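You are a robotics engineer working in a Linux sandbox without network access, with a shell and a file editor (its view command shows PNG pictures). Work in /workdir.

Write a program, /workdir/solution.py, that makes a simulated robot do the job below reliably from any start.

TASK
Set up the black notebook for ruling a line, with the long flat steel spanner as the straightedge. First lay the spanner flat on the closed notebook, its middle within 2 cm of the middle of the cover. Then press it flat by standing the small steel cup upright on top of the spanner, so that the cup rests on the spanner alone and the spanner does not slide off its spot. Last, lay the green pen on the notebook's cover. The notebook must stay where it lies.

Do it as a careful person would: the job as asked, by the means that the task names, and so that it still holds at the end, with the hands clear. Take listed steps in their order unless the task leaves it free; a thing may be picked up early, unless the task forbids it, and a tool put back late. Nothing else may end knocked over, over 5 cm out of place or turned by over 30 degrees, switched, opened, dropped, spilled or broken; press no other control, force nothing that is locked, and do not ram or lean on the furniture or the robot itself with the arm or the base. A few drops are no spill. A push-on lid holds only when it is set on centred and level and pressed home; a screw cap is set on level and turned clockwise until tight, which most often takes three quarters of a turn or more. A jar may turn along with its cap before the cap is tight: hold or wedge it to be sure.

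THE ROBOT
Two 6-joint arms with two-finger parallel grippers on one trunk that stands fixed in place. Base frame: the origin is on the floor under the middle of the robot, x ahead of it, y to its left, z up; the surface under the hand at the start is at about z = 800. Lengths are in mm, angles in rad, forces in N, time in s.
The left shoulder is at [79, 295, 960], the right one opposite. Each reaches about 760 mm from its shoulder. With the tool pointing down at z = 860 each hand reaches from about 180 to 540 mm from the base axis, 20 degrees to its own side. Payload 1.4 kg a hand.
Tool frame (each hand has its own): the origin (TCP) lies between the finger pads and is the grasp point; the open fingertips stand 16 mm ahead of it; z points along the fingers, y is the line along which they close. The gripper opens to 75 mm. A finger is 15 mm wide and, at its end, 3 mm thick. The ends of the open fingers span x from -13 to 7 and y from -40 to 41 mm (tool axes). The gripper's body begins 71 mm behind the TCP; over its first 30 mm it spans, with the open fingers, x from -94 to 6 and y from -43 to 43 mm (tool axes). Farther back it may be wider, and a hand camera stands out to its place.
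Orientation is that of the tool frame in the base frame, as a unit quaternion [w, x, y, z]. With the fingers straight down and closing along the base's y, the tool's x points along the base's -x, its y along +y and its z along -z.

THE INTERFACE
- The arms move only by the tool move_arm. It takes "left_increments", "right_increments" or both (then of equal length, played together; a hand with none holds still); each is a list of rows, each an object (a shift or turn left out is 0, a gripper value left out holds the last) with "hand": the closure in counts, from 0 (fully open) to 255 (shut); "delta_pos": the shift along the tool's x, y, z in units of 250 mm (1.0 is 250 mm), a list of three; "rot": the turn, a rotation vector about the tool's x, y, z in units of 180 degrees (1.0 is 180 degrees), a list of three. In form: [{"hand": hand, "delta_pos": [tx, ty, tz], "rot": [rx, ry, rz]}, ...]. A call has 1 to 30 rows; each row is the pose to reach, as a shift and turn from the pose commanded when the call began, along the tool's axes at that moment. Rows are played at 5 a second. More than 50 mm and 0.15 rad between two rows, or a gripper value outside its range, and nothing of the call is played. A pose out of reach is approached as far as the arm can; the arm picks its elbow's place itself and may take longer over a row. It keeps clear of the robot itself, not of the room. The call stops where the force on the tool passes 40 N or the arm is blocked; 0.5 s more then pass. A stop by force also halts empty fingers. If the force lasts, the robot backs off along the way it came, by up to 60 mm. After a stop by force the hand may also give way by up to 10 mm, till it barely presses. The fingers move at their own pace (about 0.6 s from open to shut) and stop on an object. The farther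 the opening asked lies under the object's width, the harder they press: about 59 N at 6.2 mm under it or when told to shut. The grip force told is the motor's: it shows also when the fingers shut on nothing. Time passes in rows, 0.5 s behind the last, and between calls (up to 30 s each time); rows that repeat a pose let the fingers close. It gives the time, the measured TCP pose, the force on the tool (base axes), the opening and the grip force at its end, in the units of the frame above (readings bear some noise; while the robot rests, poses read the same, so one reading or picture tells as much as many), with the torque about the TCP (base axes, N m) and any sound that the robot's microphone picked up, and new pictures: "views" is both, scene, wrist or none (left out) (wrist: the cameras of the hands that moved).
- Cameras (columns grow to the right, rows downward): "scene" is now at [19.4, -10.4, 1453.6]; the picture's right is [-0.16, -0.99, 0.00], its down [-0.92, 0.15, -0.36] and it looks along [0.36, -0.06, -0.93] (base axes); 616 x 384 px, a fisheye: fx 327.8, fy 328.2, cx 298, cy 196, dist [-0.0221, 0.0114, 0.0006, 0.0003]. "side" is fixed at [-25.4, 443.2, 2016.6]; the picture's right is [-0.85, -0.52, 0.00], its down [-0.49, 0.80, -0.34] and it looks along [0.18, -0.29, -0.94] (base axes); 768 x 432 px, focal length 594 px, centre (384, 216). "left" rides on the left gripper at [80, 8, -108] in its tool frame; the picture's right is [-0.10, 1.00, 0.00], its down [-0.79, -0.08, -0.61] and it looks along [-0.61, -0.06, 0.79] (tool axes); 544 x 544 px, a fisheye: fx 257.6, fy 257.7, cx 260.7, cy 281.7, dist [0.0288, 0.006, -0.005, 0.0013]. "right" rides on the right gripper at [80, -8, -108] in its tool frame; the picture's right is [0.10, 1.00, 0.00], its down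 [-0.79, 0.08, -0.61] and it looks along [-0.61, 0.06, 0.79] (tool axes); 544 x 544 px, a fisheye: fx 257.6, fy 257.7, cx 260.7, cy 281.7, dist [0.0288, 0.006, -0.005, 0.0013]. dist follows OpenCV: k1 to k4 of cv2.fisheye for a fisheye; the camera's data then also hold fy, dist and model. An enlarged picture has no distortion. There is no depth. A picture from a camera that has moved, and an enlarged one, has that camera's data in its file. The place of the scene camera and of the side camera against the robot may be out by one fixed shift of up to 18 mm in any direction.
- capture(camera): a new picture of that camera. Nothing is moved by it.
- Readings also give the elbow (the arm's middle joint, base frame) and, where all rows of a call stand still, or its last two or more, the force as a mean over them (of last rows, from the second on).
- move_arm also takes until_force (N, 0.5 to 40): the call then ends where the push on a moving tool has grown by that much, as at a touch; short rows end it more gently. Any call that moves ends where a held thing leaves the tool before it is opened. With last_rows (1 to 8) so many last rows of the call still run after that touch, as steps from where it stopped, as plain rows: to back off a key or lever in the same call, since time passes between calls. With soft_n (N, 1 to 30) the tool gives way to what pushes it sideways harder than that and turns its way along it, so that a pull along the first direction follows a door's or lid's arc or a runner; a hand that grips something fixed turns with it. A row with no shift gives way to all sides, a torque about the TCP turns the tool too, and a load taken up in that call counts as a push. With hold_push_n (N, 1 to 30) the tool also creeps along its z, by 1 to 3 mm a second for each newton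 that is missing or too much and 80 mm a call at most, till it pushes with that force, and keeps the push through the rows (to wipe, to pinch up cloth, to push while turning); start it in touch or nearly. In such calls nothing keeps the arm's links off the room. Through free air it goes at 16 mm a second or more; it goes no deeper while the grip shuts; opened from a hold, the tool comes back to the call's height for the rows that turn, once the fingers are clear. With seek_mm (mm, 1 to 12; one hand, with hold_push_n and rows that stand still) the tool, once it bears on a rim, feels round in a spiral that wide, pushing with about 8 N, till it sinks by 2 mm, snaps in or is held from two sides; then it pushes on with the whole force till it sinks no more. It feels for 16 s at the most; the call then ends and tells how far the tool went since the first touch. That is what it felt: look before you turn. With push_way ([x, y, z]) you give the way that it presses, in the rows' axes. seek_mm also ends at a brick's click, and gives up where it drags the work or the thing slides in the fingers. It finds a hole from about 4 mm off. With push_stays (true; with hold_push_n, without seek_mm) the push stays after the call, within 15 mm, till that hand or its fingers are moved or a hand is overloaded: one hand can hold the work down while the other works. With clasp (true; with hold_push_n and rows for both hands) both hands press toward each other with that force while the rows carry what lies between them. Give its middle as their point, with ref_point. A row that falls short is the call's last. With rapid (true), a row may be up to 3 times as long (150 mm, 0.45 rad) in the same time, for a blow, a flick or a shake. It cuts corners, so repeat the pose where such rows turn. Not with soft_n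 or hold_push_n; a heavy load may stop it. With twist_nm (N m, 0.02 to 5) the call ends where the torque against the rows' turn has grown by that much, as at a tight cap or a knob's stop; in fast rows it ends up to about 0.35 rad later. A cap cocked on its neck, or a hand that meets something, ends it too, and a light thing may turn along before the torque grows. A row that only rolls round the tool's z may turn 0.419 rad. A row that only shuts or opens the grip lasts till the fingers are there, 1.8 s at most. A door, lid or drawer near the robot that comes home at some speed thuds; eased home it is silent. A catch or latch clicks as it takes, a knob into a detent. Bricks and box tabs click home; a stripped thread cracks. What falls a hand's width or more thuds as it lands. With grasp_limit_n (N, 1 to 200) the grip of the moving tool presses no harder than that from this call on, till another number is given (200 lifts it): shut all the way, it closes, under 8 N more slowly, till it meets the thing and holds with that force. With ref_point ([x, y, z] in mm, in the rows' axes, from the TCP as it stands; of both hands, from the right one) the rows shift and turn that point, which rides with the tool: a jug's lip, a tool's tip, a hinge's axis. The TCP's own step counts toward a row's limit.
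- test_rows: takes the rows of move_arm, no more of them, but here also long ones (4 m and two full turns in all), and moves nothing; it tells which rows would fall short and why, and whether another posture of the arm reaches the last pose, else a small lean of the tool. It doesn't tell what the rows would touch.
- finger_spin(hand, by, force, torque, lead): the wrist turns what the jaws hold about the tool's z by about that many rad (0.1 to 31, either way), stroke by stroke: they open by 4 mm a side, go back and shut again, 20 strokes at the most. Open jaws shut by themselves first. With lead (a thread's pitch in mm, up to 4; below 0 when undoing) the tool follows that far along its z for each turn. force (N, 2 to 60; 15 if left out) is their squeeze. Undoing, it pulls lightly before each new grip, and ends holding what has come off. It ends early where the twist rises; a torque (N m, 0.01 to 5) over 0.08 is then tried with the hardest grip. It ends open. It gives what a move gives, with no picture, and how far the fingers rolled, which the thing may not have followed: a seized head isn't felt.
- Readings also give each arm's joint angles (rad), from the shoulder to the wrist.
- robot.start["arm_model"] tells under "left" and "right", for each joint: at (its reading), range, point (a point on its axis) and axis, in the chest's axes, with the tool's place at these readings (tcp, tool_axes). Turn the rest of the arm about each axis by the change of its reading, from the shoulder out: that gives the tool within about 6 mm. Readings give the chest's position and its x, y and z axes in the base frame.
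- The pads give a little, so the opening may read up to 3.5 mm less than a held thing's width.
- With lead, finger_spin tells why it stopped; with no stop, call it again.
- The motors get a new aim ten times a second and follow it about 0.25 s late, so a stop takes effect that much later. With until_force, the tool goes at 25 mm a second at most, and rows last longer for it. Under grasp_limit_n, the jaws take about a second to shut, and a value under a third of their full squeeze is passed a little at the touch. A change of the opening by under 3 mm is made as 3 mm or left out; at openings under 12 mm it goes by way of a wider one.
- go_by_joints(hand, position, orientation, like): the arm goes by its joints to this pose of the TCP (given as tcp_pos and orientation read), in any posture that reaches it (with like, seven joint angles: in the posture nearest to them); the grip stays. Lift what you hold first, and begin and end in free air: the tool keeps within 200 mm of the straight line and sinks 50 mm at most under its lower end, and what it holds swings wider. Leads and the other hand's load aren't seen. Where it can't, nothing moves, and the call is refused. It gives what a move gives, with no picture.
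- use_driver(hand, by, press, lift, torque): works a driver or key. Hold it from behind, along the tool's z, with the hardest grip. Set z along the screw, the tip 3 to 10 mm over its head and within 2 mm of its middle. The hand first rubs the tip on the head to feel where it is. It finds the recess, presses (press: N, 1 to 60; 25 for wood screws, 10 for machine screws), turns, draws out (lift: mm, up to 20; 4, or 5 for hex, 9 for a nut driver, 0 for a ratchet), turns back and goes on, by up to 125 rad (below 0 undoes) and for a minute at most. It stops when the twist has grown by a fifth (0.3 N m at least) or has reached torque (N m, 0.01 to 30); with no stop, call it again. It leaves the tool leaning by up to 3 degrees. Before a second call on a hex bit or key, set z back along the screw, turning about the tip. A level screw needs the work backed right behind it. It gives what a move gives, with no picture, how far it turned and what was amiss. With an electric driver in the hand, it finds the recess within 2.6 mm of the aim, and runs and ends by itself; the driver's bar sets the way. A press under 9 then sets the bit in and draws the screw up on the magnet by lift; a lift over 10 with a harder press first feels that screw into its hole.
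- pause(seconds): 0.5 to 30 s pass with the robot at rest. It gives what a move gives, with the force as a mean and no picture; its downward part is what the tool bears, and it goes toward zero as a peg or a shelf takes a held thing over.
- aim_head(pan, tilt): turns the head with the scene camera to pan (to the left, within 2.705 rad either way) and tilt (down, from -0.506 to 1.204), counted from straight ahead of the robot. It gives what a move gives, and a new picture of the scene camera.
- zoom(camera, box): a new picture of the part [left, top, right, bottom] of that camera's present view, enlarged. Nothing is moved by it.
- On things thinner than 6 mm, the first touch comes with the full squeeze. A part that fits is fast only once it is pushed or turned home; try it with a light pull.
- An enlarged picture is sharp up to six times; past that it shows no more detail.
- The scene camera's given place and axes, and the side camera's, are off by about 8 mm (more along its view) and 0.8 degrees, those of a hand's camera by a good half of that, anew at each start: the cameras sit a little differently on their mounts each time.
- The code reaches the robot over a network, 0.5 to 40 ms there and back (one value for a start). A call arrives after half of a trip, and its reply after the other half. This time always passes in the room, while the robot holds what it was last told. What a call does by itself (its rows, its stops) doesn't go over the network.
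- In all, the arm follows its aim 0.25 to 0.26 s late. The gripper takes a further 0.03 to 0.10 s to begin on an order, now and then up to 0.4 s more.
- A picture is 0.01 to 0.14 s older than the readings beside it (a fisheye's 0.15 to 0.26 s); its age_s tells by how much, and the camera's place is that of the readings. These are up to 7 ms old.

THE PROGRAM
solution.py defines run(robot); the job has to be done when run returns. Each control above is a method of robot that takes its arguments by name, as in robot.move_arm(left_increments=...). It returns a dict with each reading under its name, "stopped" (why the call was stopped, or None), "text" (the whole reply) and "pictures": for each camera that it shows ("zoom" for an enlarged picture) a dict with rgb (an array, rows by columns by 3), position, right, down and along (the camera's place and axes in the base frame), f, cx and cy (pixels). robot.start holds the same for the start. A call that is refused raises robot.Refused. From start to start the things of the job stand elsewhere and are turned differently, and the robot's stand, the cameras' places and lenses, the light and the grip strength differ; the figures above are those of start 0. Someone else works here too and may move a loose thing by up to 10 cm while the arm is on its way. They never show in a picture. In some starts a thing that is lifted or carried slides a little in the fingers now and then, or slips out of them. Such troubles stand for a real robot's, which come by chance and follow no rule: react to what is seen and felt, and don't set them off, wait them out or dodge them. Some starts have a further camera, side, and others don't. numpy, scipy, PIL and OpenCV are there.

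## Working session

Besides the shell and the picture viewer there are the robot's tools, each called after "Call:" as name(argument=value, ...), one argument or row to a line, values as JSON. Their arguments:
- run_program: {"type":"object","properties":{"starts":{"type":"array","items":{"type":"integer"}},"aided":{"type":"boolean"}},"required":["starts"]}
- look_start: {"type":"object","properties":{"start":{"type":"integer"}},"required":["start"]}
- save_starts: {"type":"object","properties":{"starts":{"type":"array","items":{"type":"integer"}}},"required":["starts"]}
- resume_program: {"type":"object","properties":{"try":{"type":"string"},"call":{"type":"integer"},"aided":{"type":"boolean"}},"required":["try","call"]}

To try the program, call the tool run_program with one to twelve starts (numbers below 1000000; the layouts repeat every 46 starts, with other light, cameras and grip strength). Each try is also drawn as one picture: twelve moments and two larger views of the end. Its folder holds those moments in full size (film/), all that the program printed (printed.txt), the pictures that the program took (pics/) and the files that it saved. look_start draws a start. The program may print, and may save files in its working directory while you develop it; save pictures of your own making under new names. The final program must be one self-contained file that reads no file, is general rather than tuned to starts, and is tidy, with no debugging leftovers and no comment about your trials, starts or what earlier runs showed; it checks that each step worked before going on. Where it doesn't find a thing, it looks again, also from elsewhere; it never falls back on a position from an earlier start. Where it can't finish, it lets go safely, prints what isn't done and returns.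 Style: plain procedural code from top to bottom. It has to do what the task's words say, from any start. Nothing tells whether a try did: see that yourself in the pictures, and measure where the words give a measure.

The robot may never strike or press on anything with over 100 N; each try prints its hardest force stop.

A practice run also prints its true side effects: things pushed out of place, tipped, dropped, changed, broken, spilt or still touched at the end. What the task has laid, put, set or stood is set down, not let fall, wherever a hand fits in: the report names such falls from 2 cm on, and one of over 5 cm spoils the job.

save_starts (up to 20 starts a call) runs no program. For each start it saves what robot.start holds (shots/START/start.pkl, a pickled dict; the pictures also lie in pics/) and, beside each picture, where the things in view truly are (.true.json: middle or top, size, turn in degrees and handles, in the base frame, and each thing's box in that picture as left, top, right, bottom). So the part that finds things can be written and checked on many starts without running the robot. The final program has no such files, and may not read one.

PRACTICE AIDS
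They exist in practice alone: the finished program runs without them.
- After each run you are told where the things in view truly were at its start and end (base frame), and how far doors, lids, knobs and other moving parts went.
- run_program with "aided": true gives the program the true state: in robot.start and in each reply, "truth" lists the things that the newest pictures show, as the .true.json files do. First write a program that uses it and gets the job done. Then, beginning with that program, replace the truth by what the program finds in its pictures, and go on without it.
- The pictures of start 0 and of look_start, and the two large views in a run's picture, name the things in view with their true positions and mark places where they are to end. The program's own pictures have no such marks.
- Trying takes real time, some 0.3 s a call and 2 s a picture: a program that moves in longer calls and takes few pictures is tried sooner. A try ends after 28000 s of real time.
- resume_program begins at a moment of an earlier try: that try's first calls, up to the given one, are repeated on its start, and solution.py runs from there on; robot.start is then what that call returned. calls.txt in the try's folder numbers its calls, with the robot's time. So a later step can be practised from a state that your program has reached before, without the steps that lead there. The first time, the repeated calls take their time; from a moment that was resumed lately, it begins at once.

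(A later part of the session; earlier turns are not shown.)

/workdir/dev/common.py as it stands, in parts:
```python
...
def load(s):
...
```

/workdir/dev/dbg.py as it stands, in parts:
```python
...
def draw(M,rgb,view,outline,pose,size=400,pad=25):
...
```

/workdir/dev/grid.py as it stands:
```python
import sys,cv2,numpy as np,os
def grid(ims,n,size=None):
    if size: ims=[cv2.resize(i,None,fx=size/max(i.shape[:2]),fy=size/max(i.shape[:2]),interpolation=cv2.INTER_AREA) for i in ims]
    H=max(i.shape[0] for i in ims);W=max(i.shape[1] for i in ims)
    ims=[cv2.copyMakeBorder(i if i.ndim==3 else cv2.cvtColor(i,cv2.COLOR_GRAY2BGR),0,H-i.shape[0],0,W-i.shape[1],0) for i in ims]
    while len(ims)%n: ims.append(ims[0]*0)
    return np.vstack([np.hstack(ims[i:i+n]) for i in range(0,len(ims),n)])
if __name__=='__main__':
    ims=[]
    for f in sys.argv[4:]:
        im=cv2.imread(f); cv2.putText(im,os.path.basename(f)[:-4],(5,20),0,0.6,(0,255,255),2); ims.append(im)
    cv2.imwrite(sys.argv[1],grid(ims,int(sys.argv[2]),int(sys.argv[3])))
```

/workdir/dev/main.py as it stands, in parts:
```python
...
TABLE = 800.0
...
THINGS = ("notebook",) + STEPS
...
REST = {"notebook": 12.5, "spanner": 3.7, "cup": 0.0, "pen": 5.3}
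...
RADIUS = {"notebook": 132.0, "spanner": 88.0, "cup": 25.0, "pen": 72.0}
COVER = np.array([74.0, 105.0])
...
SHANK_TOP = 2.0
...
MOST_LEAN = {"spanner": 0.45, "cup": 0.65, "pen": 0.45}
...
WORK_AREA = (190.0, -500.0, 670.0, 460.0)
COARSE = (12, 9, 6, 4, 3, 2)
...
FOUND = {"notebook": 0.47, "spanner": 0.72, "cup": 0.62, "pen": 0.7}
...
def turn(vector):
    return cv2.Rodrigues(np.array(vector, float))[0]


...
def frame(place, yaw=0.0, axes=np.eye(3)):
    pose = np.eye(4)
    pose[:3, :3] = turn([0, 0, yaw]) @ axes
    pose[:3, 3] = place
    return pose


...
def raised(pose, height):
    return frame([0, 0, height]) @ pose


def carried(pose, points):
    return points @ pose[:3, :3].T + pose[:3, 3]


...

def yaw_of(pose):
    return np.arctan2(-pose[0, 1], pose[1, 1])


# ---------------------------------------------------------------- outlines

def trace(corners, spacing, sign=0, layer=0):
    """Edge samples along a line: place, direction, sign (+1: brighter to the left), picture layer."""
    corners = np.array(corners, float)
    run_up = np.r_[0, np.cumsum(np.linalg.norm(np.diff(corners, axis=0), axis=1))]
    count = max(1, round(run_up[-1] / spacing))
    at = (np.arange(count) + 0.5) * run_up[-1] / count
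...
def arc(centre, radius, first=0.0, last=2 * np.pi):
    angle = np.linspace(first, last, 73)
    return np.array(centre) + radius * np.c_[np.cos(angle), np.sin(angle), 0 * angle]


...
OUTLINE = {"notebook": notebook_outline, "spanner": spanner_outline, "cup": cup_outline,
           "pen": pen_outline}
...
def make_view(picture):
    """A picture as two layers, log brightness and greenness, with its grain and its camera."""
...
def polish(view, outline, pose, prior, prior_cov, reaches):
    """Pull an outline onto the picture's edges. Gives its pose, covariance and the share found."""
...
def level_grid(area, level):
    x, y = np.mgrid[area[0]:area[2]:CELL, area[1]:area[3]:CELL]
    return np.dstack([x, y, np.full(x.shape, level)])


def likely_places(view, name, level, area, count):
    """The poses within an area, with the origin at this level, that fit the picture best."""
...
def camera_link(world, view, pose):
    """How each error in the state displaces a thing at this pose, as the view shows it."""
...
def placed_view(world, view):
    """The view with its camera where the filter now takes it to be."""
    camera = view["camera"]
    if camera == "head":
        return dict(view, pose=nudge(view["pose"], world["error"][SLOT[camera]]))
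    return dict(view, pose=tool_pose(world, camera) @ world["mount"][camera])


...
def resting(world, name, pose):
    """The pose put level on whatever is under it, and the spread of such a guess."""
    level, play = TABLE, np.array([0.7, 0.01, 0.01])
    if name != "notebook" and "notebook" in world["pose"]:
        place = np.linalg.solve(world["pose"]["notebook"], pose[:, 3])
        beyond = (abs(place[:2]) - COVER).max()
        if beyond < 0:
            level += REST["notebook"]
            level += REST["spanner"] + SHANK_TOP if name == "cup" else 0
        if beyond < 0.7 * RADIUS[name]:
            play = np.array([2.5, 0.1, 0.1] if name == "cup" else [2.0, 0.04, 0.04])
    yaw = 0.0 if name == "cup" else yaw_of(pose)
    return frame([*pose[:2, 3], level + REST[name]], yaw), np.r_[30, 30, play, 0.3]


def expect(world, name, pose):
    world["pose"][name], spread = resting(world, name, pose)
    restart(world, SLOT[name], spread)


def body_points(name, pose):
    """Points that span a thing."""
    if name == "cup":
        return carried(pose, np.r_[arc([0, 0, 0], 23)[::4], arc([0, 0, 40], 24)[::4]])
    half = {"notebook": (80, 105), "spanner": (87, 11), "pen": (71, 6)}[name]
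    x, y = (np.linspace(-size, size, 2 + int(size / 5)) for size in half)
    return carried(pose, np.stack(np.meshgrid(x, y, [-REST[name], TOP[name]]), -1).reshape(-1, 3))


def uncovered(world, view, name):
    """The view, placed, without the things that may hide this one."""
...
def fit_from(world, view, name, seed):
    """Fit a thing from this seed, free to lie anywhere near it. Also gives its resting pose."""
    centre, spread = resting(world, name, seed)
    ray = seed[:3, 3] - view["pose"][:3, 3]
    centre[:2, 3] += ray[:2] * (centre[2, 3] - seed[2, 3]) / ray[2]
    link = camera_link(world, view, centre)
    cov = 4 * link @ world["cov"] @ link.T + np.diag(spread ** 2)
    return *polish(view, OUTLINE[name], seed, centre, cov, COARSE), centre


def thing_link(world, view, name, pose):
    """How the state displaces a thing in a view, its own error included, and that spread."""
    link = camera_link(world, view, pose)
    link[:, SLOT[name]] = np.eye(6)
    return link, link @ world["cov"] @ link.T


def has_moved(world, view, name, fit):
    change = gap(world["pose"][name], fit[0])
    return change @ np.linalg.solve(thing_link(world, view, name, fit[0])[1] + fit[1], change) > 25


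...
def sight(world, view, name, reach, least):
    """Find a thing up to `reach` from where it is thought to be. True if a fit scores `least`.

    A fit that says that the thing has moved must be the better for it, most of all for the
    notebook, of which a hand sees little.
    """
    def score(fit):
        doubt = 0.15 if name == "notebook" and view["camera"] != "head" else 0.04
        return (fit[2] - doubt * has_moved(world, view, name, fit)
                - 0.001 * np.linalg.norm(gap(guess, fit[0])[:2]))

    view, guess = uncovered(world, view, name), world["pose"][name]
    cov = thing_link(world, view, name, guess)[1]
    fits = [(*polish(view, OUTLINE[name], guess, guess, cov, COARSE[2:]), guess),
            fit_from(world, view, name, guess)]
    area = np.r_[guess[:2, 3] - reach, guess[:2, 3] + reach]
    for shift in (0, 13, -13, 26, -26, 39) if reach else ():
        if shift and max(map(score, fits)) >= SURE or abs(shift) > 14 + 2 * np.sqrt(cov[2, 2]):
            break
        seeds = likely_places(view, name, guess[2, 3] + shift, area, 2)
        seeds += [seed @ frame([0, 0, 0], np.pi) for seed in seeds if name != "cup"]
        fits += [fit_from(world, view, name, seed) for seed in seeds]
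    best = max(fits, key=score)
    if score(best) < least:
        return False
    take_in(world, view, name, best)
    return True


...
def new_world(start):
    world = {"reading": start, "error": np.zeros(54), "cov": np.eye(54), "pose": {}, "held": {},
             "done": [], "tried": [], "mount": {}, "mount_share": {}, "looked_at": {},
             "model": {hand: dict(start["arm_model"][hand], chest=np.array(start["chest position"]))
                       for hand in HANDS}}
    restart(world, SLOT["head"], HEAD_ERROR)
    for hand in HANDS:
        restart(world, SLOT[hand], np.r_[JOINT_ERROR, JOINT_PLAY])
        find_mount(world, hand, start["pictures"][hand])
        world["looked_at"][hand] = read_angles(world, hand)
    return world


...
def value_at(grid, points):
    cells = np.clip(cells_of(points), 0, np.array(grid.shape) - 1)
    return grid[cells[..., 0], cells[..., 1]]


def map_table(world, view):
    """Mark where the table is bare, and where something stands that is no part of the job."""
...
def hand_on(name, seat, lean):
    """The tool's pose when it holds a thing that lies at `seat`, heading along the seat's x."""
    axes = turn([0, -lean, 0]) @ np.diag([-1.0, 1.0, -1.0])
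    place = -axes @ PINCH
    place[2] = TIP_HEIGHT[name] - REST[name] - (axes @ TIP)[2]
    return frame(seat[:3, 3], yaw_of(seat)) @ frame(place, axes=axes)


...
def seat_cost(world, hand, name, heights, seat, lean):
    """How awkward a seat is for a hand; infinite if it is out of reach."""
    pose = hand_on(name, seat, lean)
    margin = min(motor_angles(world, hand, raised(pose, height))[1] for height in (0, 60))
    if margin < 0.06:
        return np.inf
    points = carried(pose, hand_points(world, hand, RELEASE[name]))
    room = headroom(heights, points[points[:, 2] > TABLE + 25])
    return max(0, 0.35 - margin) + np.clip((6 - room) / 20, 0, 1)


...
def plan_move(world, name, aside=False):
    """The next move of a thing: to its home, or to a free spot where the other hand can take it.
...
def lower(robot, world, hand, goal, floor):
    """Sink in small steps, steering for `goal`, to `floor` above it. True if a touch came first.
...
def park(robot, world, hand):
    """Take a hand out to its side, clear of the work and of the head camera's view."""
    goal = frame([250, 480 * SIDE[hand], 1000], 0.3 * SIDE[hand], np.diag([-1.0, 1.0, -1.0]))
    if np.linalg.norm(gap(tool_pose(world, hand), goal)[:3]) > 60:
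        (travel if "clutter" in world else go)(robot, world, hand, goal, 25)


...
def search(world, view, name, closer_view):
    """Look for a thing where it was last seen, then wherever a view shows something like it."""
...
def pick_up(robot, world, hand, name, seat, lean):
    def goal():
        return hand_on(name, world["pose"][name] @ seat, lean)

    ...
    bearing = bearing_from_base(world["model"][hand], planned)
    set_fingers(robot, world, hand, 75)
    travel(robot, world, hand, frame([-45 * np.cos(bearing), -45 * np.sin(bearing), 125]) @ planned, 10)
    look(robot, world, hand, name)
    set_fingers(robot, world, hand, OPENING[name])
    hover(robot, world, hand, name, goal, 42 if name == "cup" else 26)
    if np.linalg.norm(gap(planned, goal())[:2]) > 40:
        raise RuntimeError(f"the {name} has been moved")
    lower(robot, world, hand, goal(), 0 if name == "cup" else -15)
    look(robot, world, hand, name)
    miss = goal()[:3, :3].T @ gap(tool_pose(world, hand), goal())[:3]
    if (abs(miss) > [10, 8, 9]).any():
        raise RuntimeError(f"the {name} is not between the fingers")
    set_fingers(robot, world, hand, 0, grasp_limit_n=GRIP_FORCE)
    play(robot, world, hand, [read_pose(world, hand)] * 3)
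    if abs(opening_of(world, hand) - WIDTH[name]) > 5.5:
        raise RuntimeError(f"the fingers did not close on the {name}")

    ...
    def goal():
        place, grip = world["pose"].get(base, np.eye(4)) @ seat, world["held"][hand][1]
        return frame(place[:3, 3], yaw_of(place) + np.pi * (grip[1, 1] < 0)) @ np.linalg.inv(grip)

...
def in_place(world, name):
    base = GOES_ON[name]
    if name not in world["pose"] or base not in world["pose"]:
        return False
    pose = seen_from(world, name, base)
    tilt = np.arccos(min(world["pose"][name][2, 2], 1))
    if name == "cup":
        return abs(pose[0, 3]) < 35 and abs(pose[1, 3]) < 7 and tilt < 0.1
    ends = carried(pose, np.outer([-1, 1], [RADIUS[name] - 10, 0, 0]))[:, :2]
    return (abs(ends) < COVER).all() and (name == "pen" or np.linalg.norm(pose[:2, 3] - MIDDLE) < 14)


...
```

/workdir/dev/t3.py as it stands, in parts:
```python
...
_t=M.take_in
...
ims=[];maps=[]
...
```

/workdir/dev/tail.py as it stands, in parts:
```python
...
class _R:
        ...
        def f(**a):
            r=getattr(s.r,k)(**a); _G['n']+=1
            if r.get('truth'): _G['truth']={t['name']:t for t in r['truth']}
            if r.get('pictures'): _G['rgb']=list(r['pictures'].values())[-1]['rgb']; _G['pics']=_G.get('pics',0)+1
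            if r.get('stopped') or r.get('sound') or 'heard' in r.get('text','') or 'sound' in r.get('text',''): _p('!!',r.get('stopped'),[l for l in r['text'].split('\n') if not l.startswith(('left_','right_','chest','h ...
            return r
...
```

View /workdir/dev/g.png

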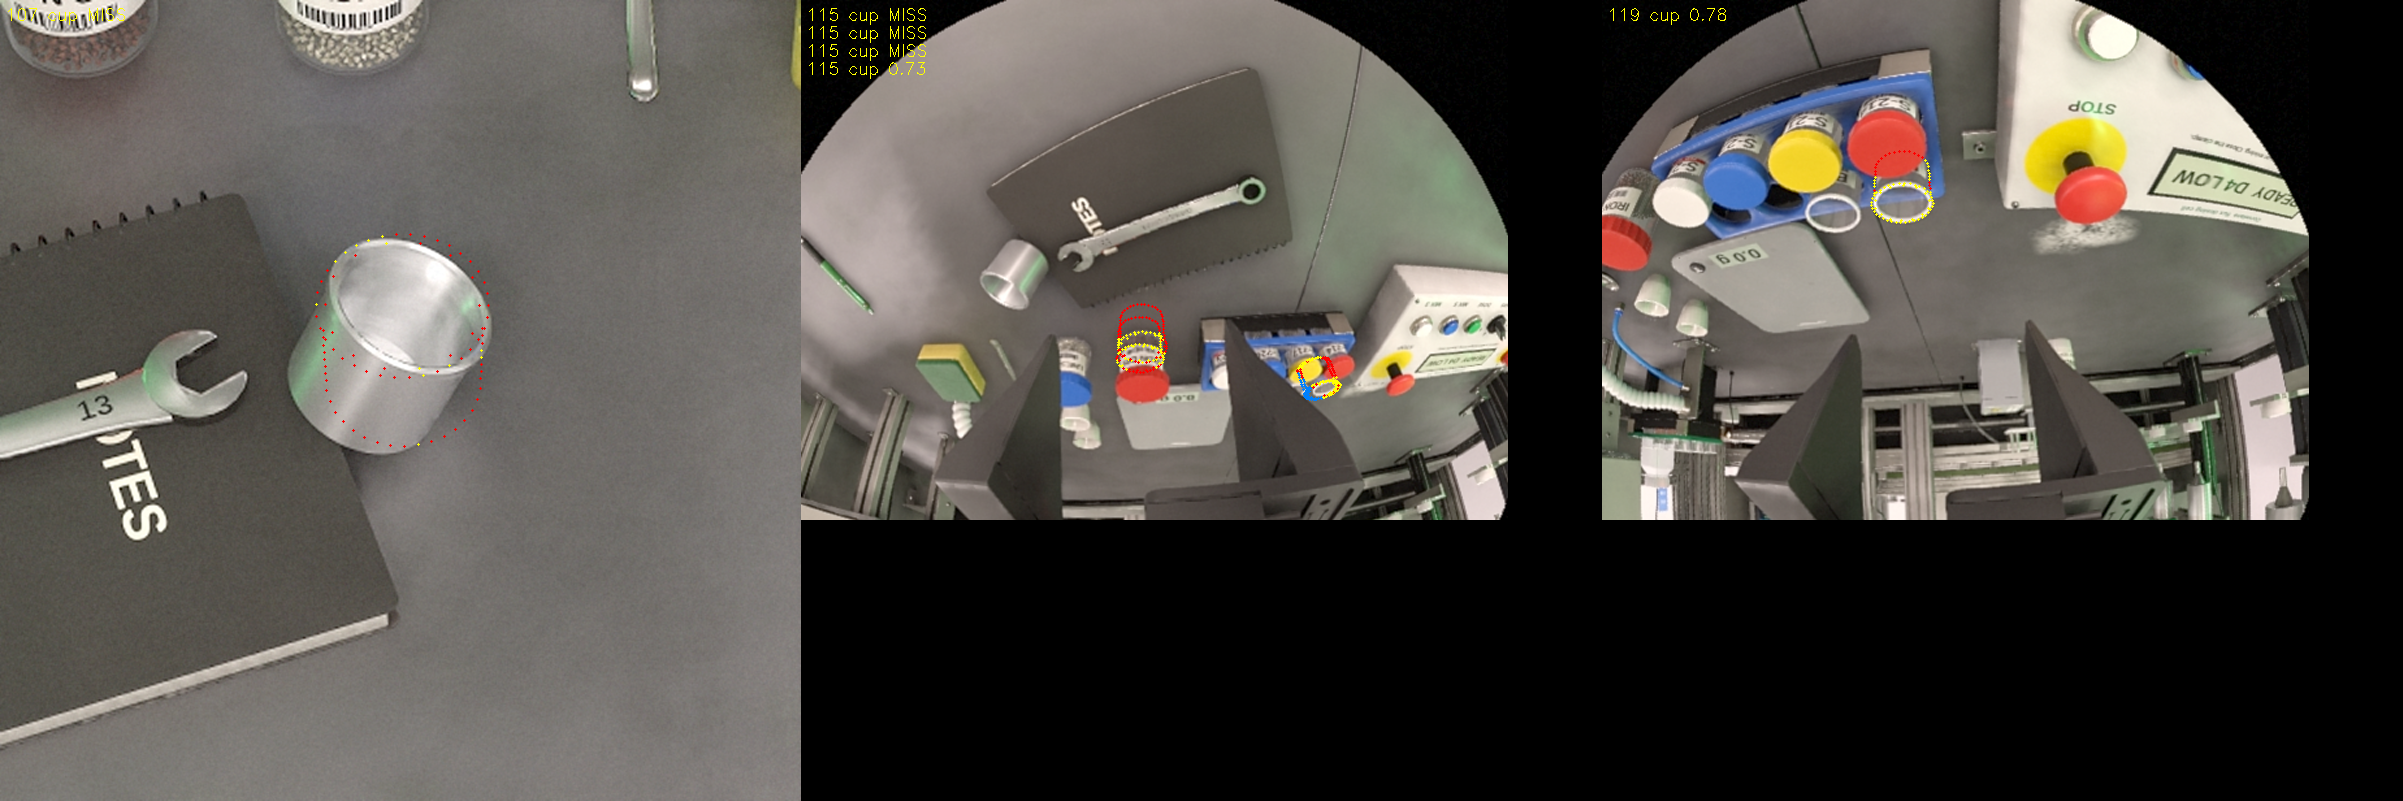

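```bash
cd /workdir/dev; cp main.py main_v2.py; python - <<'E'
s=open('main.py').read()
def rep(a,b):
    global s
    assert s.count(a)==1,(s.count(a),a); s=s.replace(a,b)
rep('''    """The pose put level on whatever is under it, and the spread of such a guess."""
    level, play = TABLE, np.array([0.7, 0.01, 0.01])
    if name != "notebook" and "notebook" in world["pose"]:
        place = np.linalg.solve(world["pose"]["notebook"], pose[:, 3])
        beyond = (abs(place[:2]) - COVER).max()
        if beyond < 0:
            level += REST["notebook"]
            level += REST["spanner"] + SHANK_TOP if name == "cup" else 0
        if beyond < 0.7 * RADIUS[name]:
            play = np.array([2.5, 0.1, 0.1] if name == "cup" else [2.0, 0.04, 0.04])
    yaw = 0.0 if name == "cup" else yaw_of(pose)
    return frame([*pose[:2, 3], level + REST[name]], yaw), np.r_[30, 30, play, 0.3]
''','''    """The pose laid on whatever is under it, and the spread of such a guess.

    A thing that reaches onto the notebook from beside it is propped on the cover's edge.
    """
    pose = frame([*pose[:2, 3], TABLE + REST[name]], 0.0 if name == "cup" else yaw_of(pose))
    play = [0.7, 0.01, 0.01]
    if name != "notebook" and "notebook" in world["pose"]:
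        reach = RADIUS[name] - 3
        ways = arc([0, 0, 0], 1)[::1 if name == "cup" else 36]
        foot = np.multiply.outer(np.linspace(0, reach, 40), ways).reshape(-1, 3)
        on_cover = carried(np.linalg.solve(world["pose"]["notebook"], pose), foot)[:, :2]
        props = foot[(abs(on_cover) < COVER).all(axis=1)]
        if len(props) and props[0].any():
            distance = np.linalg.norm(props[0])
            slope = REST["notebook"] / (reach + distance)
            axes = turn(np.cross(props[0], [0, 0, slope / distance]))
            pose, play = pose @ frame([0, 0, slope * reach], axes=axes), [3, slope / 2, slope / 2]
        elif len(props) and name == "cup":
            pose = raised(pose, REST["notebook"] + REST["spanner"] + SHANK_TOP)
            play = [2.5, 0.1, 0.1]
        elif len(props):
            pose, play = raised(pose, REST["notebook"]), [2, 0.04, 0.04]
    return pose, np.r_[30, 30, play, 0.3]
''')
rep('''    centre, spread = resting(world, name, seed)
    ray = seed[:3, 3] - view["pose"][:3, 3]
    centre[:2, 3] += ray[:2] * (centre[2, 3] - seed[2, 3]) / ray[2]
    link = camera_link(world, view, centre)
    cov = 4 * link @ world["cov"] @ link.T + np.diag(spread ** 2)
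    return *polish(view, OUTLINE[name], seed, centre, cov, COARSE), centre
''','''    ray = seed[:3, 3] - view["pose"][:3, 3]
    lift = resting(world, name, seed)[0][2, 3] - seed[2, 3]
    centre, spread = resting(world, name, frame(ray * lift / ray[2]) @ seed)
    link = camera_link(world, view, centre)
    cov = 4 * link @ world["cov"] @ link.T + np.diag(spread ** 2)
    start = frame(seed[:3, 3], axes=centre[:3, :3])
    return *polish(view, OUTLINE[name], start, centre, cov, COARSE), centre


def variants(world, name, seed):
    """The poses that a rough match may stand for: end for end, or a cup that leans."""
    if name != "cup":
        return [seed, seed @ frame([0, 0, 0], np.pi)]
    beside = [frame(shift) @ seed for shift in arc([0, 0, 0], 14)[:-1:9]]
    return [seed] + [pose for pose in beside if is_propped(resting(world, name, pose)[0])]
''')
rep('''        seeds = likely_places(view, name, guess[2, 3] + shift, area, 2)
        seeds += [seed @ frame([0, 0, 0], np.pi) for seed in seeds if name != "cup"]
        fits += [fit_from(world, view, name, seed) for seed in seeds]
''','''        for place in likely_places(view, name, guess[2, 3] + shift, area, 2):
            fits += [fit_from(world, view, name, seed) for seed in variants(world, name, place)]
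''')
rep('''    notebook, of which a hand sees little.
    """
    def score(fit):
        doubt = 0.15 if name == "notebook" and view["camera"] != "head" else 0.04
        return (fit[2] - doubt * has_moved(world, view, name, fit)
''','''    notebook, of which a hand sees little. So must a cup among the jars, which look much like it.
    """
    def score(fit):
        doubt = 0.15 if name == "notebook" and view["camera"] != "head" else 0.04
        among_jars = name == "cup" and value_at(world["clutter"], fit[3][:3, 3])
        return (fit[2] - doubt * has_moved(world, view, name, fit) - 0.2 * among_jars
''')
rep('''def yaw_of(pose):
    return np.arctan2(-pose[0, 1], pose[1, 1])
''','''def yaw_of(pose):
    return np.arctan2(-pose[0, 1], pose[1, 1])


def tilt_of(pose):
    return np.arccos(min(abs(pose[2, 2]), 1))


def is_propped(pose):
    return tilt_of(pose) > 0.06
''')
rep('''    return frame(seat[:3, 3], yaw_of(seat)) @ frame(place, axes=axes)
''','''    return (seat if is_propped(seat) else frame(seat[:3, 3], yaw_of(seat))) @ frame(place, axes=axes)
''')
rep('''    if margin < 0.06:
        return np.inf
''','''    if margin < 0.06 or tilt_of(pose) > MOST_LEAN[name] + 0.1:
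        return np.inf
''')
rep('''    return max(0, 0.35 - margin) + np.clip((6 - room) / 20, 0, 1)
''','''    return max(0, 0.35 - margin) + np.clip((6 - room) / 20, 0, 1) + abs(pose[2, 1])
''')
rep('''    lower(robot, world, hand, goal(), 0 if name == "cup" else -15)
''','''    floor = 0 if name == "cup" else -4 if is_propped(world["pose"][name]) else -15
    lower(robot, world, hand, goal(), floor)
''')
rep('''    tilt = np.arccos(min(world["pose"][name][2, 2], 1))
    if name == "cup":
        return abs(pose[0, 3]) < 35 and abs(pose[1, 3]) < 7 and tilt < 0.1
''','''    if name == "cup":
        return abs(pose[0, 3]) < 35 and abs(pose[1, 3]) < 7 and tilt_of(world["pose"][name]) < 0.1
''')
rep('''             "done": [], "tried": [], "mount": {}, "mount_share": {}, "looked_at": {},
''','''             "done": [], "tried": [], "mount": {}, "mount_share": {}, "looked_at": {},
             "clutter": np.zeros(level_grid(WORK_AREA, TABLE).shape[:2], bool),
''')
rep('''(travel if "clutter" in world else go)''','''(travel if "bare" in world else go)''')
open('main.py','w').write(s)
E
cat > t8.py <<'E'
import pickle,glob,json,time,sys
import main as M
from main import *
from dbg import *
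np.set_printoptions(suppress=True,linewidth=200,precision=1)
d='../runs/012_start3/pics/'
def pic(n):
    j=json.load(open(d+n+'.json')); j=dict(j); j['rgb']=cv2.imread(d+n+'.png')[:,:,::-1].copy(); return j
print(json.load(open(d+'121_zoom.json')))
E
python t8.py; cat dbg.py | head -30; grep -n "zoom\|aim_head" ../runs/012_start3/calls.txt | sed -n 1,30p | cut -c1-140
```

```text
{'position': [34.5, 0.1, 1464.6], 'right': [0.0009, -1.0, 0.0], 'down': [-0.868, -0.0008, -0.4965], 'along': [0.4965, 0.0004, -0.868], 'f': 1274.3, 'cx': 548.6, 'cy': 301.3, 'age_s': 0.204}
import numpy as np, cv2
from grid import grid
NM={'notebook':'log book','spanner':'spanner','cup':'steel sample cup','pen':'pen'}
def draw(M,rgb,view,outline,pose,size=400,pad=25):
    e=M.posed_outline(view,outline,pose); uv=M.project(view,e[:,:3])
    _,way,st,seen=M.nearest_edges(view,e,2); ok=(abs(way)<1.6)&(st>2.5)
    c=(uv.min(0)+uv.max(0))/2; h=(uv.max(0)-uv.min(0)).max()/2+pad; k=size/2/h
    A=np.array([[k,0,size/2-k*c[0]],[0,k,size/2-k*c[1]]])
    im=cv2.warpAffine((255*(rgb[:,:,::-1]/255.)**.75).astype(np.uint8),A,(size,size),flags=cv2.INTER_CUBIC)
    for p,o,s in zip((uv-c)*k+size/2,ok,seen):
        if abs(p).max()<9999: cv2.circle(im,(int(round(p[0])),int(round(p[1]))),1,(255,128,0) if not s else (0,255,255) if o else (0,0,255),-1)
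    return im
3:3 8.2 s aim_head
4:4 8.3 s zoom
5:5 9.2 s zoom
6:6 9.4 s zoom
7:7 9.9 s zoom
8:8 10.3 s zoom
9:9 10.5 s zoom
10:10 10.7 s zoom
62:62 64.6 s zoom
63:63 64.7 s zoom
64:64 65.2 s zoom
65:65 65.3 s zoom
66:66 65.4 s zoom
104:104 104.4 s zoom
105:105 104.5 s zoom
106:106 105.1 s zoom
107:107 105.3 s zoom
108:108 105.4 s zoom
109:109 105.5 s zoom
110:110 105.6 s zoom
111:111 105.7 s zoom
112:112 105.9 s zoom
113:113 106.0 s zoom
133:133 161.8 s zoom
134:134 161.8 s zoom
135:135 162.3 s zoom
136:136 162.4 s zoom
137:137 162.6 s zoom
138:138 162.7 s zoom
139:139 162.8 s zoom
```

```bash
cd /workdir/dev; cat > t8.py <<'E'
import pickle,glob,json,time,sys
import main as M
from main import *
from dbg import *
np.set_printoptions(suppress=True,linewidth=200,precision=1)
d='../runs/012_start3/pics/'
F=sorted(glob.glob(d+'*_zoom.png'),key=lambda f:int(f.split('/')[-1].split('_')[0]))
def pic(f):
    j=json.load(open(f[:-3]+'json')); j['rgb']=cv2.imread(f)[:,:,::-1].copy(); return j
w=new_world(pickle.load(open('../shots/3/start.pkl','rb')))
last=[None]; _t=M.take_in
def take(w,v,n,f): last[0]=f; _t(w,v,n,f)
M.take_in=take
V=lambda i:dict(make_view(pic(F[i])),camera='head')
wide=V(12); ims=[]
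for n,i in [('notebook',13),('cup',15),('cup',18),('spanner',20),('pen',21)]:
    t0=time.time()
    seeds=likely_places(placed_view(w,wide),n,TABLE+REST[n],WORK_AREA,3)
    if n not in w['pose']: expect(w,n,seeds[n=='cup'])
    ok=sight(w,V(i),n,40,FOUND[n]); p=w['pose'][n]
    print(n,ok,last[0][2],p[:3,3],np.degrees(tilt_of(p)),carried(p,np.array([0,0,20.])),time.time()-t0)
    ims.append(draw(M,pic(F[i])['rgb'],placed_view(w,V(i)),OUTLINE[n],p))
map_table(w,wide)
h,lean,g,seat,base=plan_move(w,'cup'); print(h,lean,base); np.set_printoptions(precision=2); print(hand_on('cup',w['pose']['cup']@g,lean))
cv2.imwrite('g.png',grid(ims,3))
E
python t8.py; python t3.py | cut -c1-200
```

```text
notebook True 0.7737138060821454 [417.  135.5 812.5] 0.20477568328242993 [417.  135.5 832.5] 1.473236322402954
cup False 0.7737138060821454 [580.  30. 800.] 0.0 [580.  30. 820.] 0.15438199043273926
cup False 0.7737138060821454 [580.  30. 800.] 0.0 [580.  30. 820.] 0.15035200119018555
spanner True 0.98989898989899 [427.3 139.7 816.3] 0.5898949407174648 [427.1 139.8 836.3] 0.6011648178100586
pen True 0.7187980088603533 [ 418.2 -209.1  805.3] 0.03411151727485541 [ 418.2 -209.1  825.3] 0.504939079284668
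left 0.55 spanner
[[ -0.8    0.34   0.49 573.92]
 [  0.29   0.94  -0.18  32.21]
 [ -0.52   0.    -0.85 834.04]
 [  0.     0.     0.     1.  ]]
12 m 0.93 0.98 | not  0.92 | cup  0.97 | spa  0.94 | pen  0.97 [r 0.15 None] [r 0.25 spa] [r 0.15 None] 2.1s || not 0.99 || cup 0.83 || pen 0.90 || spa 0.95 5.1
      [4.5 4.4 2. ] -0.3 [ 0.8  5.4 -0.4] -1.2 [1.7 3.2 0.1] 0.0 [0.4 4.5 0.3] -0.6
17 m 0.77 0.88 | not  0.99 | cup  0.97 | spa  0.95 | pen  0.87 [l 0.35 not] [l 0.45 spa] [r 0.15 None] 2.1s || not 0.94 || cup 0.96 || pen 0.85 || spa 0.97 5.0
      [2.7 0.6 2. ] 0.3 [ 5.   2.7 -0.3] -0.3 [ 4.3  2.2 -0. ] 0.0 [5.5 2.  0.2] 0.6
2 m 0.90 1.00 | not  0.85 | cup  0.94 | spa  0.98 | pen  0.91 [r 0.15 not] [r 0.25 spa] [r 0.15 not] 1.2s || not 0.99 || cup 0.98 || pen 1.00 || spa 0.98 4.3
      [6.1 4.1 2.2] 0.1 [ 7.1  4.9 -0.2] -0.1 [ 6.   4.8 -0.1] 0.0 [8.3 3.8 0.2] 0.9
21 m 0.91 1.00 | not  0.73 | cup  0.87 | spa  0.90 | pen  0.93 [l 0.45 not] [l 0.45 spa] [r 0.15 None] 2.2s || not 0.64 || cup 0.93 || pen 0.85 || spa 0.99 6.8
      [-2.8  8.2  2. ] 0.5 [-3.3  7.2 -0.3] -0.2 [-3.1  6.8  0. ] 0.0 [-1.9  7.6  0.2] 0.3
25 m 0.83 1.00 | not  0.97 | cup  0.95 | spa  0.99 | pen  1.00 [l 0.15 not] [l 0.15 spa] [r 0.15 None] 1.1s || not 1.00 || cup 0.99 || pen 0.96 || spa 0.98 4.3
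      [ 4.6 -3.8  2.1] -0.5 [ 1.9 -3.4 -0.3] -0.9 [ 2.  -4.4  0. ] 0.0 [-1.3 -6.4  0.2] 0.6
28 m 0.94 0.98 | not  0.79 | cup  0.89 | spa  0.93 | pen  0.99 [r 0.15 None] [r 0.35 spa] [none] 12.8s || not 0.89 || cup 0.73 || pen 0.97 || spa 1.00 16.7
      [-1.5 -6.3  2.1] 0.1 [-1.9 -3.3 -0.3] -0.8 [-1.8 -4.9 -0. ] 0.0 [-2.1 -4.1  0.2] -0.1
32 m 0.85 0.93 | not  0.89 | cup  0.96 | spa  0.96 | pen  1.00 [l 0.45 not] [l 0.55 spa] [r 0.45 not] 2.1s || not 0.85 || cup 0.86 || pen 0.97 || spa 0.98 5.3
      [-1.4  3.6  2. ] 0.1 [-1.   3.8 -0.3] -0.4 [-1.5  3.1  0.1] 0.0 [-1.5  1.1  0.2] 0.0
35 m 0.89 0.86 | not  0.79 | cup  0.95 | spa  0.93 | pen  1.00 [l 0.25 not] [r 0.25 spa] [r 0.35 not] 0.8s || not 0.87 || cup 0.97 || pen 0.95 || spa 0.92 4.6
      [ 3.5 -1.3  2.1] 0.0 [ 5.1 -0.8 -0.3] -0.1 [ 4.7 -0.9  0. ] 0.0 [ 4.7 -0.5  0.3] 0.2
39 m 0.80 0.96 | not  0.98 | cup  0.92 | spa  0.89 | pen  0.99 [r 0.25 None] [r 0.55 spa] [r 0.15 None] 2.6s || not 0.88 || cup 1.00 || pen 0.99 || spa 0.99 5.8
      [-4.8  1.7  1.9] 0.4 [-4.3  2.3 -0.3] -0.4 [-3.8  1.7  0.1] 0.0 [-4.8 -1.   0.3] -0.2
44 m 0.77 1.00 | not  0.81 | cup  0.86 | spa  0.92 | pen  0.99 [r 0.25 None] [r 0.55 spa] [r 0.15 None] 2.8s || not 0.93 || cup 0.96 || pen 1.00 || spa 0.98 6.0
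      [ 3.1 -1.5  1.9] -0.4 [ 2.  -0.2 -0.2] -0.6 [ 1.8 -1.4  0. ] 0.0 [ 3.8 -3.5  0.2] 0.6
5 m 0.97 0.85 | not  0.97 | cup  0.92 | spa  0.99 | pen  1.00 [l 0.15 not] [l 0.15 spa] [r 0.15 None] 0.8s || not 0.78 || cup 0.82 || pen 1.00 || spa 0.95 4.9
      [-10.3  -2.    2. ] 0.4 [-6.3 -0.6 -0.4] 0.2 [-7.5 -0.2  0.1] 0.0 [-3.5 -2.9  0.2] 0.8
8 m 0.98 0.88 | not  0.87 | cup  0.97 | spa  0.90 | pen  0.88 [r 0.15 None] [r 0.25 spa] [r 0.15 None] 2.0s || not 0.98 || cup 0.87 || pen 1.00 || spa 0.98 5.3
      [ 5.2 -2.4  2. ] -0.7 [ 1.8 -2.1 -0.3] -1.0 [ 2.1 -3.5  0. ] 0.0 [-0.6 -2.3  0.2] -2.1
```

```bash
cd /workdir/dev; sed -i "s/if n not in w\['pose'\]: expect(w,n,seeds\[n=='cup'\])/print([s[:2,3] for s in seeds]); expect(w,n,seeds[0] if n!='cup' else frame([458,12,800]))/" t8.py; python t8.py
```

```text
[array([422., 138.]), array([408., 134.]), array([310., 216.])]
notebook True 0.7737138060821454 [417.  135.5 812.5] 0.20477568328242993 [417.  135.5 832.5] 1.337589979171753
[array([460.,  12.]), array([580.,  30.]), array([606., 216.])]
cup True 0.9582274811128122 [452.5  23.8 807.6] 23.378982166348738 [455.1  16.3 826. ] 0.1468212604522705
[array([460.,  12.]), array([604., 216.]), array([580.,  28.])]
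cup True 0.9766177247717829 [453.8  23.5 807.4] 23.401817004646695 [456.4  16.  825.8] 0.1479504108428955
[array([436., 142.]), array([616., 418.]), array([598., 418.])]
spanner True 0.98989898989899 [428.2 138.5 816.3] 0.5437858076551041 [428.  138.5 836.3] 0.474745512008667
[array([ 422., -212.]), array([ 436., -208.]), array([ 450., -206.])]
pen True 0.9386147621060833 [ 421.3 -213.7  805.3] 0.10788487938902429 [ 421.4 -213.7  825.3] 0.3254067897796631
left 0.65 spanner
[[ -0.27   0.96   0.04 457.64]
 [  0.93   0.27  -0.24  17.67]
 [ -0.24  -0.03  -0.97 841.51]
 [  0.     0.     0.     1.  ]]
```

View /workdir/dev/g.png

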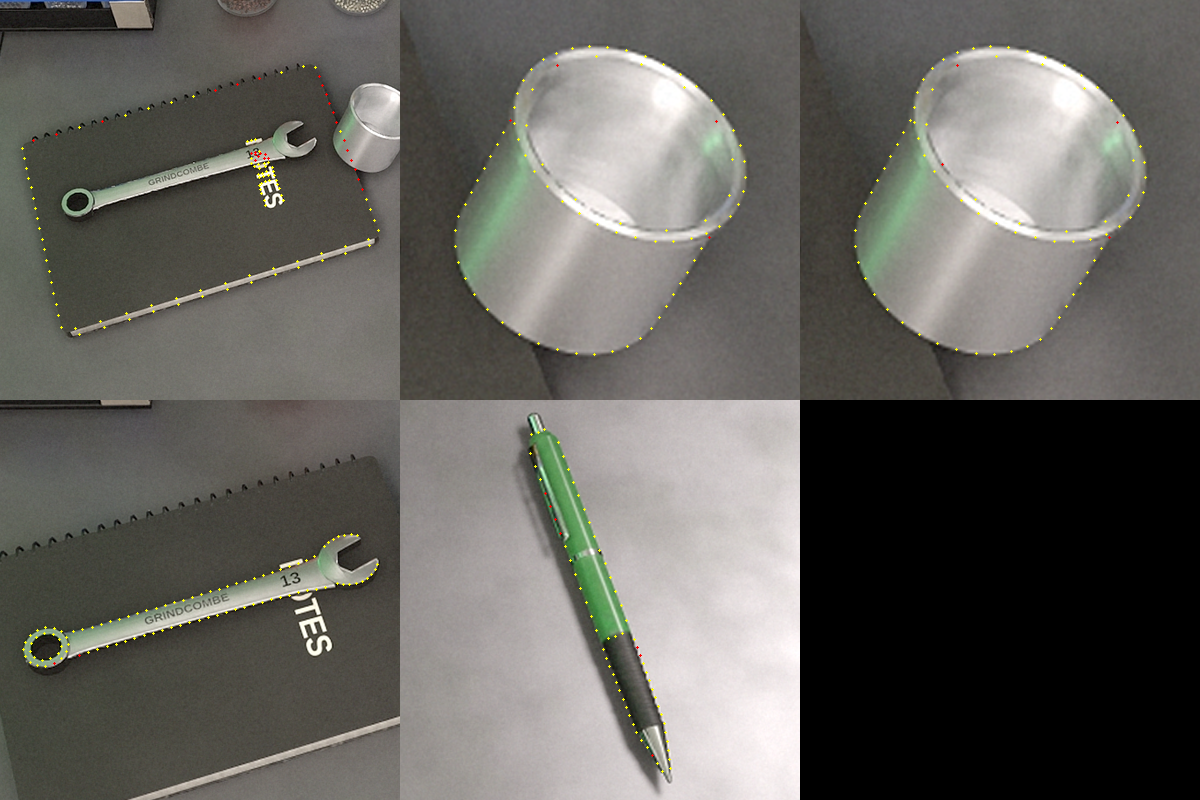

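```bash
cd /workdir/dev; cat > t9.py <<'E'
exec(open('t8.py').read().split("for n,i in")[0])
import copy
for n,i in [('notebook',13),('spanner',20)]:
    expect(w,n,likely_places(placed_view(w,wide),n,TABLE+REST[n],WORK_AREA,3)[0]); sight(w,V(i),n,40,FOUND[n])
rng=np.random.default_rng(0)
_f=M.fit_from
def ff(w,v,n,s):
    f=_f(w,v,n,s); LOG.append('%s %.2f>%s %.2f'%(s[:2,3],yaw_of(s),f[0][:2,3],f[2])); return f
M.fit_from=ff
for k in range(14):
    u=copy.deepcopy(w); LOG=[]
    u['error'][:3]+=rng.normal(size=3)*2
    expect(u,'pen',likely_places(placed_view(u,wide),'pen',805.3,WORK_AREA,3)[0]); ok=sight(u,V(21),'pen',40,.7)
    print(ok,'%.2f'%last[0][2],u['pose']['pen'][:3,3]-u['error'][:3],yaw_of(u['pose']['pen']))
    if last[0][2]<.85: print(*LOG,sep='\n   '); ims.append(draw(M,pic(F[21])['rgb'],placed_view(u,V(21)),OUTLINE['pen'],u['pose']['pen']))
if ims: cv2.imwrite('g.png',grid(ims,3))
E
python t9.py
```

```text
True 0.94 [ 420.3 -214.5  805.9] -2.9523166982451383
True 0.94 [ 420.1 -214.6  806.4] -2.952941600424013
True 0.72 [ 415.7 -209.4  808.8] -2.99520029711536
[ 422. -208.] -3.02>[ 419.2 -208.2] 0.60
   [ 420. -206.] -3.02>[ 419.4 -206.7] 0.72
   [ 420. -206.] 0.12>[ 420.4 -207.3] 0.58
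   [ 436. -202.] -3.02>[ 437.8 -203.6] 0.61
   [ 436. -202.] 0.12>[ 435.6 -204.5] 0.43
   [ 412. -202.] -3.02>[ 419.4 -206.7] 0.72
   [ 412. -202.] 0.12>[ 421.7 -209.1] 0.75
   [ 428. -198.] -3.02>[ 438.8 -203.5] 0.63
   [ 428. -198.] 0.12>[ 435.5 -204.4] 0.43
   [ 428. -210.] -3.02>[ 419.4 -206.7] 0.72
   [ 428. -210.] 0.12>[ 420.3 -207.2] 0.59
   [ 442. -206.] -3.02>[ 439.5 -203.3] 0.61
   [ 442. -206.] 0.12>[ 435.5 -204.2] 0.42
True 0.76 [ 418.2 -212.3  807.2] 0.17473148236214545
[ 418. -212.] -3.02>[ 415.  -211.7] 0.61
   [ 416. -210.] -3.02>[ 415.  -210.2] 0.71
   [ 416. -210.] 0.12>[ 417.4 -212.9] 0.74
   [ 430. -206.] -3.02>[ 433.9 -207.2] 0.62
   [ 430. -206.] 0.12>[ 431.2 -208.1] 0.43
   [ 408. -206.] -3.02>[ 414.7 -210.1] 0.71
   [ 408. -206.] 0.12>[ 417.3 -212.8] 0.76
   [ 422. -202.] -3.02>[ 430.1 -208. ] 0.66
   [ 422. -202.] 0.12>[ 426.9 -209.2] 0.52
   [ 424. -214.] -3.02>[ 415.1 -210.2] 0.69
   [ 424. -214.] 0.12>[ 417.5 -213. ] 0.75
   [ 438. -210.] -3.02>[ 434.5 -207.1] 0.61
   [ 438. -210.] 0.12>[ 431.3 -208.1] 0.43
True 0.74 [ 415.3 -209.2  809.9] -2.9954976695984166
[ 414. -210.] -3.02>[ 411.6 -210.1] 0.60
   [ 412. -208.] -3.02>[ 411.4 -208.6] 0.74
   [ 412. -208.] 0.12>[ 413.2 -209.8] 0.56
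   [ 428. -204.] -3.02>[ 431.8 -205.5] 0.64
   [ 428. -204.] 0.12>[ 427.8 -206.5] 0.43
   [ 404. -204.] -3.02>[ 411.3 -208.7] 0.74
   [ 404. -204.] 0.12>[ 414.1 -211.3] 0.74
   [ 420. -200.] -3.02>[ 430.2 -205.6] 0.60
   [ 420. -200.] 0.12>[ 427.6 -206.4] 0.44
   [ 420. -212.] -3.02>[ 411.7 -208.8] 0.73
   [ 420. -212.] 0.12>[ 412.9 -209.4] 0.59
   [ 434. -208.] -3.02>[ 430.8 -205.5] 0.63
   [ 434. -208.] 0.12>[ 427.7 -206.3] 0.42
True 0.77 [ 416.2 -209.6  808. ] -2.995789564893341
[ 418. -210.] -3.02>[ 415.3 -209.8] 0.73
   [ 416. -210.] -3.02>[ 415.2 -209.8] 0.73
   [ 416. -210.] 0.12>[ 418.1 -212.4] 0.74
   [ 430. -206.] -3.02>[ 430.7 -207.6] 0.66
   [ 430. -206.] 0.12>[ 427.6 -208.8] 0.57
   [ 408. -206.] -3.02>[ 415.3 -209.8] 0.73
   [ 408. -206.] 0.12>[ 418.2 -212.5] 0.74
   [ 422. -202.] -3.02>[ 430.7 -207.6] 0.65
   [ 422. -202.] 0.12>[ 427.5 -208.8] 0.52
   [ 424. -214.] -3.02>[ 416. -210.] 0.70
   [ 424. -214.] 0.12>[ 418.3 -212.5] 0.74
   [ 438. -210.] -3.02>[ 427.9 -208. ] 0.62
   [ 438. -210.] 0.12>[ 427.6 -208.7] 0.55
False 0.77 [ 417.7 -210.9  807.6] -3.019296418290698
[ 420. -208.] -3.02>[ 418.3 -208.2] 0.62
   [ 418. -206.] -3.02>[ 418.3 -206.8] 0.69
   [ 418. -206.] 0.12>[ 419.1 -207.4] 0.58
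   [ 432. -204.] -3.02>[ 430.6 -205. ] 0.60
   [ 432. -204.] 0.12>[ 430.3 -206.1] 0.51
   [ 412. -202.] -3.02>[ 418.3 -206.9] 0.69
   [ 412. -202.] 0.12>[ 419.4 -207.7] 0.57
   [ 426. -198.] -3.02>[ 437.  -203.8] 0.63
   [ 426. -198.] 0.12>[ 434.3 -204.5] 0.42
   [ 426. -210.] -3.02>[ 418.5 -206.9] 0.70
   [ 426. -210.] 0.12>[ 419.1 -206.8] 0.63
   [ 440. -206.] -3.02>[ 430.6 -204.9] 0.62
   [ 440. -206.] 0.12>[ 434.1 -204.2] 0.41
True 0.73 [ 416.6 -209.7  806.7] -2.9950729129281646
[ 424. -212.] -3.02>[ 420.6 -211.8] 0.61
   [ 422. -210.] -3.02>[ 420.7 -210.5] 0.70
   [ 422. -210.] 0.12>[ 423.  -213.3] 0.73
   [ 436. -206.] -3.02>[ 439.6 -207.5] 0.62
   [ 436. -206.] 0.12>[ 436.9 -208.5] 0.44
   [ 414. -206.] -3.02>[ 420.9 -210.6] 0.73
   [ 414. -206.] 0.12>[ 423.  -213.2] 0.75
   [ 428. -202.] -3.02>[ 438.4 -207.8] 0.59
   [ 428. -202.] 0.12>[ 432.6 -209.5] 0.54
   [ 430. -216.] -3.02>[ 420.7 -212. ] 0.61
   [ 430. -216.] 0.12>[ 423.1 -213.2] 0.76
   [ 446. -210.] -3.02>[ 441.2 -207.4] 0.64
   [ 446. -210.] 0.12>[ 436.9 -208.5] 0.43
True 0.94 [ 418.8 -214.1  808.6] -2.954060061357309
True 0.72 [ 416.7 -209.8  806.9] -2.995108401016286
[ 418. -212.] -3.02>[ 415.7 -211.5] 0.60
   [ 416. -210.] -3.02>[ 416.3 -210.1] 0.70
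   [ 416. -210.] 0.12>[ 418.5 -212.8] 0.74
   [ 430. -206.] -3.02>[ 428.3 -208.1] 0.60
   [ 430. -206.] 0.12>[ 427.7 -208.9] 0.54
   [ 408. -206.] -3.02>[ 415.6 -209.9] 0.68
   [ 408. -206.] 0.12>[ 418.2 -212.6] 0.74
   [ 424. -202.] -3.02>[ 431.1 -207.8] 0.65
   [ 424. -202.] 0.12>[ 432.2 -207.9] 0.42
   [ 424. -214.] -3.02>[ 416.2 -210.1] 0.72
   [ 424. -214.] 0.12>[ 417.7 -211.7] 0.58
   [ 438. -210.] -3.02>[ 430.9 -207.6] 0.65
   [ 438. -210.] 0.12>[ 427.6 -208.9] 0.57
True 0.94 [ 419.5 -214.3  807.5] -2.952704529765231
True 0.75 [ 418.6 -212.5  806.5] 0.17454386895609905
[ 422. -210.] -3.02>[ 418.6 -210.1] 0.60
   [ 420. -208.] -3.02>[ 418.9 -208.7] 0.69
   [ 420. -208.] 0.12>[ 420.1 -209.6] 0.58
   [ 436. -204.] -3.02>[ 439.6 -205.6] 0.67
   [ 436. -204.] 0.12>[ 435.2 -206.7] 0.42
   [ 412. -204.] -3.02>[ 419.  -208.7] 0.70
   [ 412. -204.] 0.12>[ 421.4 -211.4] 0.75
   [ 428. -200.] -3.02>[ 438.4 -205.7] 0.61
   [ 428. -200.] 0.12>[ 435.2 -206.6] 0.43
   [ 430. -214.] -3.02>[ 418.8 -210.1] 0.63
   [ 430. -214.] 0.12>[ 421.4 -211.4] 0.75
   [ 444. -208.] -3.02>[ 439.3 -205.5] 0.63
   [ 444. -208.] 0.12>[ 435.3 -206.7] 0.44
True 0.84 [ 426.1 -211.8  805.5] -2.952125673283278
[ 420. -210.] -3.02>[ 416.4 -209.5] 0.69
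   [ 418. -210.] -3.02>[ 416.2 -209.5] 0.72
   [ 418. -210.] 0.12>[ 419.5 -212.5] 0.76
   [ 434. -212.] -2.95>[ 428.2 -211.5] 0.84
   [ 434. -212.] 0.19>[ 430.  -211.2] 0.58
True 0.94 [ 421.1 -215.   804.1] -2.9513400335306863
```

```bash
cd /workdir/dev; cat > bench.py <<'E'
import os
os.environ['OMP_NUM_THREADS']=os.environ['OPENBLAS_NUM_THREADS']='1'
import pickle,glob,json,time,sys,copy,re
import main as M
from main import *
from multiprocessing import Pool
cv2.setNumThreads(1)
np.set_printoptions(suppress=True,linewidth=200,precision=2)
def pic(f):
    j=json.load(open(f[:-3]+'json')); j['rgb']=cv2.imread(f)[:,:,::-1].copy(); return j
last=[None]; _t=M.take_in
def take(w,v,n,f): last[0]=f; _t(w,v,n,f)
M.take_in=take
M.find_mount=lambda *a:None
def one(d):
    F=sorted(glob.glob(d+'/pics/*_zoom.png'),key=lambda f:int(f.split('/')[-1].split('_')[0]))
    L=[]
    for l in open(d+'/trace.txt'):
        if 'plan_move' in l: break
        m=re.search(r'sight -> head (\w+) (\S+) \[\s*(\S+)\s+(\S+)',l)
        if m: L.append((m[1],m[2],float(m[3]),float(m[4])))
    V=lambda i:dict(make_view(pic(F[i])),camera='head')
    wide=V(0); out=[]; rng=np.random.default_rng(0); st=pickle.load(open('../shots/0/start.pkl','rb'))
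    for k in range(4):
        w=new_world(st); w['error'][:2]+=rng.normal(size=2)*2
        for i,(n,sh,x,y) in enumerate(L):
            if sh=='MISS': continue
            seeds=likely_places(uncovered(w,wide,n),n,TABLE+REST[n],WORK_AREA,3)
            j=np.argmin([np.hypot(s[0,3]-x,s[1,3]-y) for s in seeds])
            expect(w,n,seeds[j]); ok=sight(w,V(i+1),n,40,FOUND[n])
            out.append((d.split('/')[-1],n,j,last[0][2] if ok else 0))
    return out
if __name__=='__main__':
    t0=time.time()
    D=sum((glob.glob('../runs/%s_*'%a) for a in sys.argv[1:]),[])
    R=sum(Pool(os.cpu_count()).map(one,D,1),[])
    for n in THINGS:
        S={}
        for d,m,j,s in R:
            if m==n: S.setdefault(d,[]).append(s)
        a=np.array(list(S.values()))
        print(n,np.percentile(a,[0,2,10,50]),'seed rank>0:',sum(r[2]>0 for r in R if r[1]==n),[(d,np.array(s)) for d,s in S.items() if max(s)-min(s)>.09])
    print(time.time()-t0)
E
nproc; python bench.py 009 010 011 012
```

```text
2
notebook [0.72 0.73 0.8  0.83] seed rank>0: 19 []
spanner [0.88 0.89 0.91 0.99] seed rank>0: 0 []
cup [0.85 0.86 0.87 0.93] seed rank>0: 10 []
pen [0.75 0.76 0.81 0.95] seed rank>0: 0 [('010_start3', array([0.92, 0.75, 0.77, 0.84])), ('010_start39', array([0.88, 0.99, 0.86, 0.99]))]
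110.26070523262024
```

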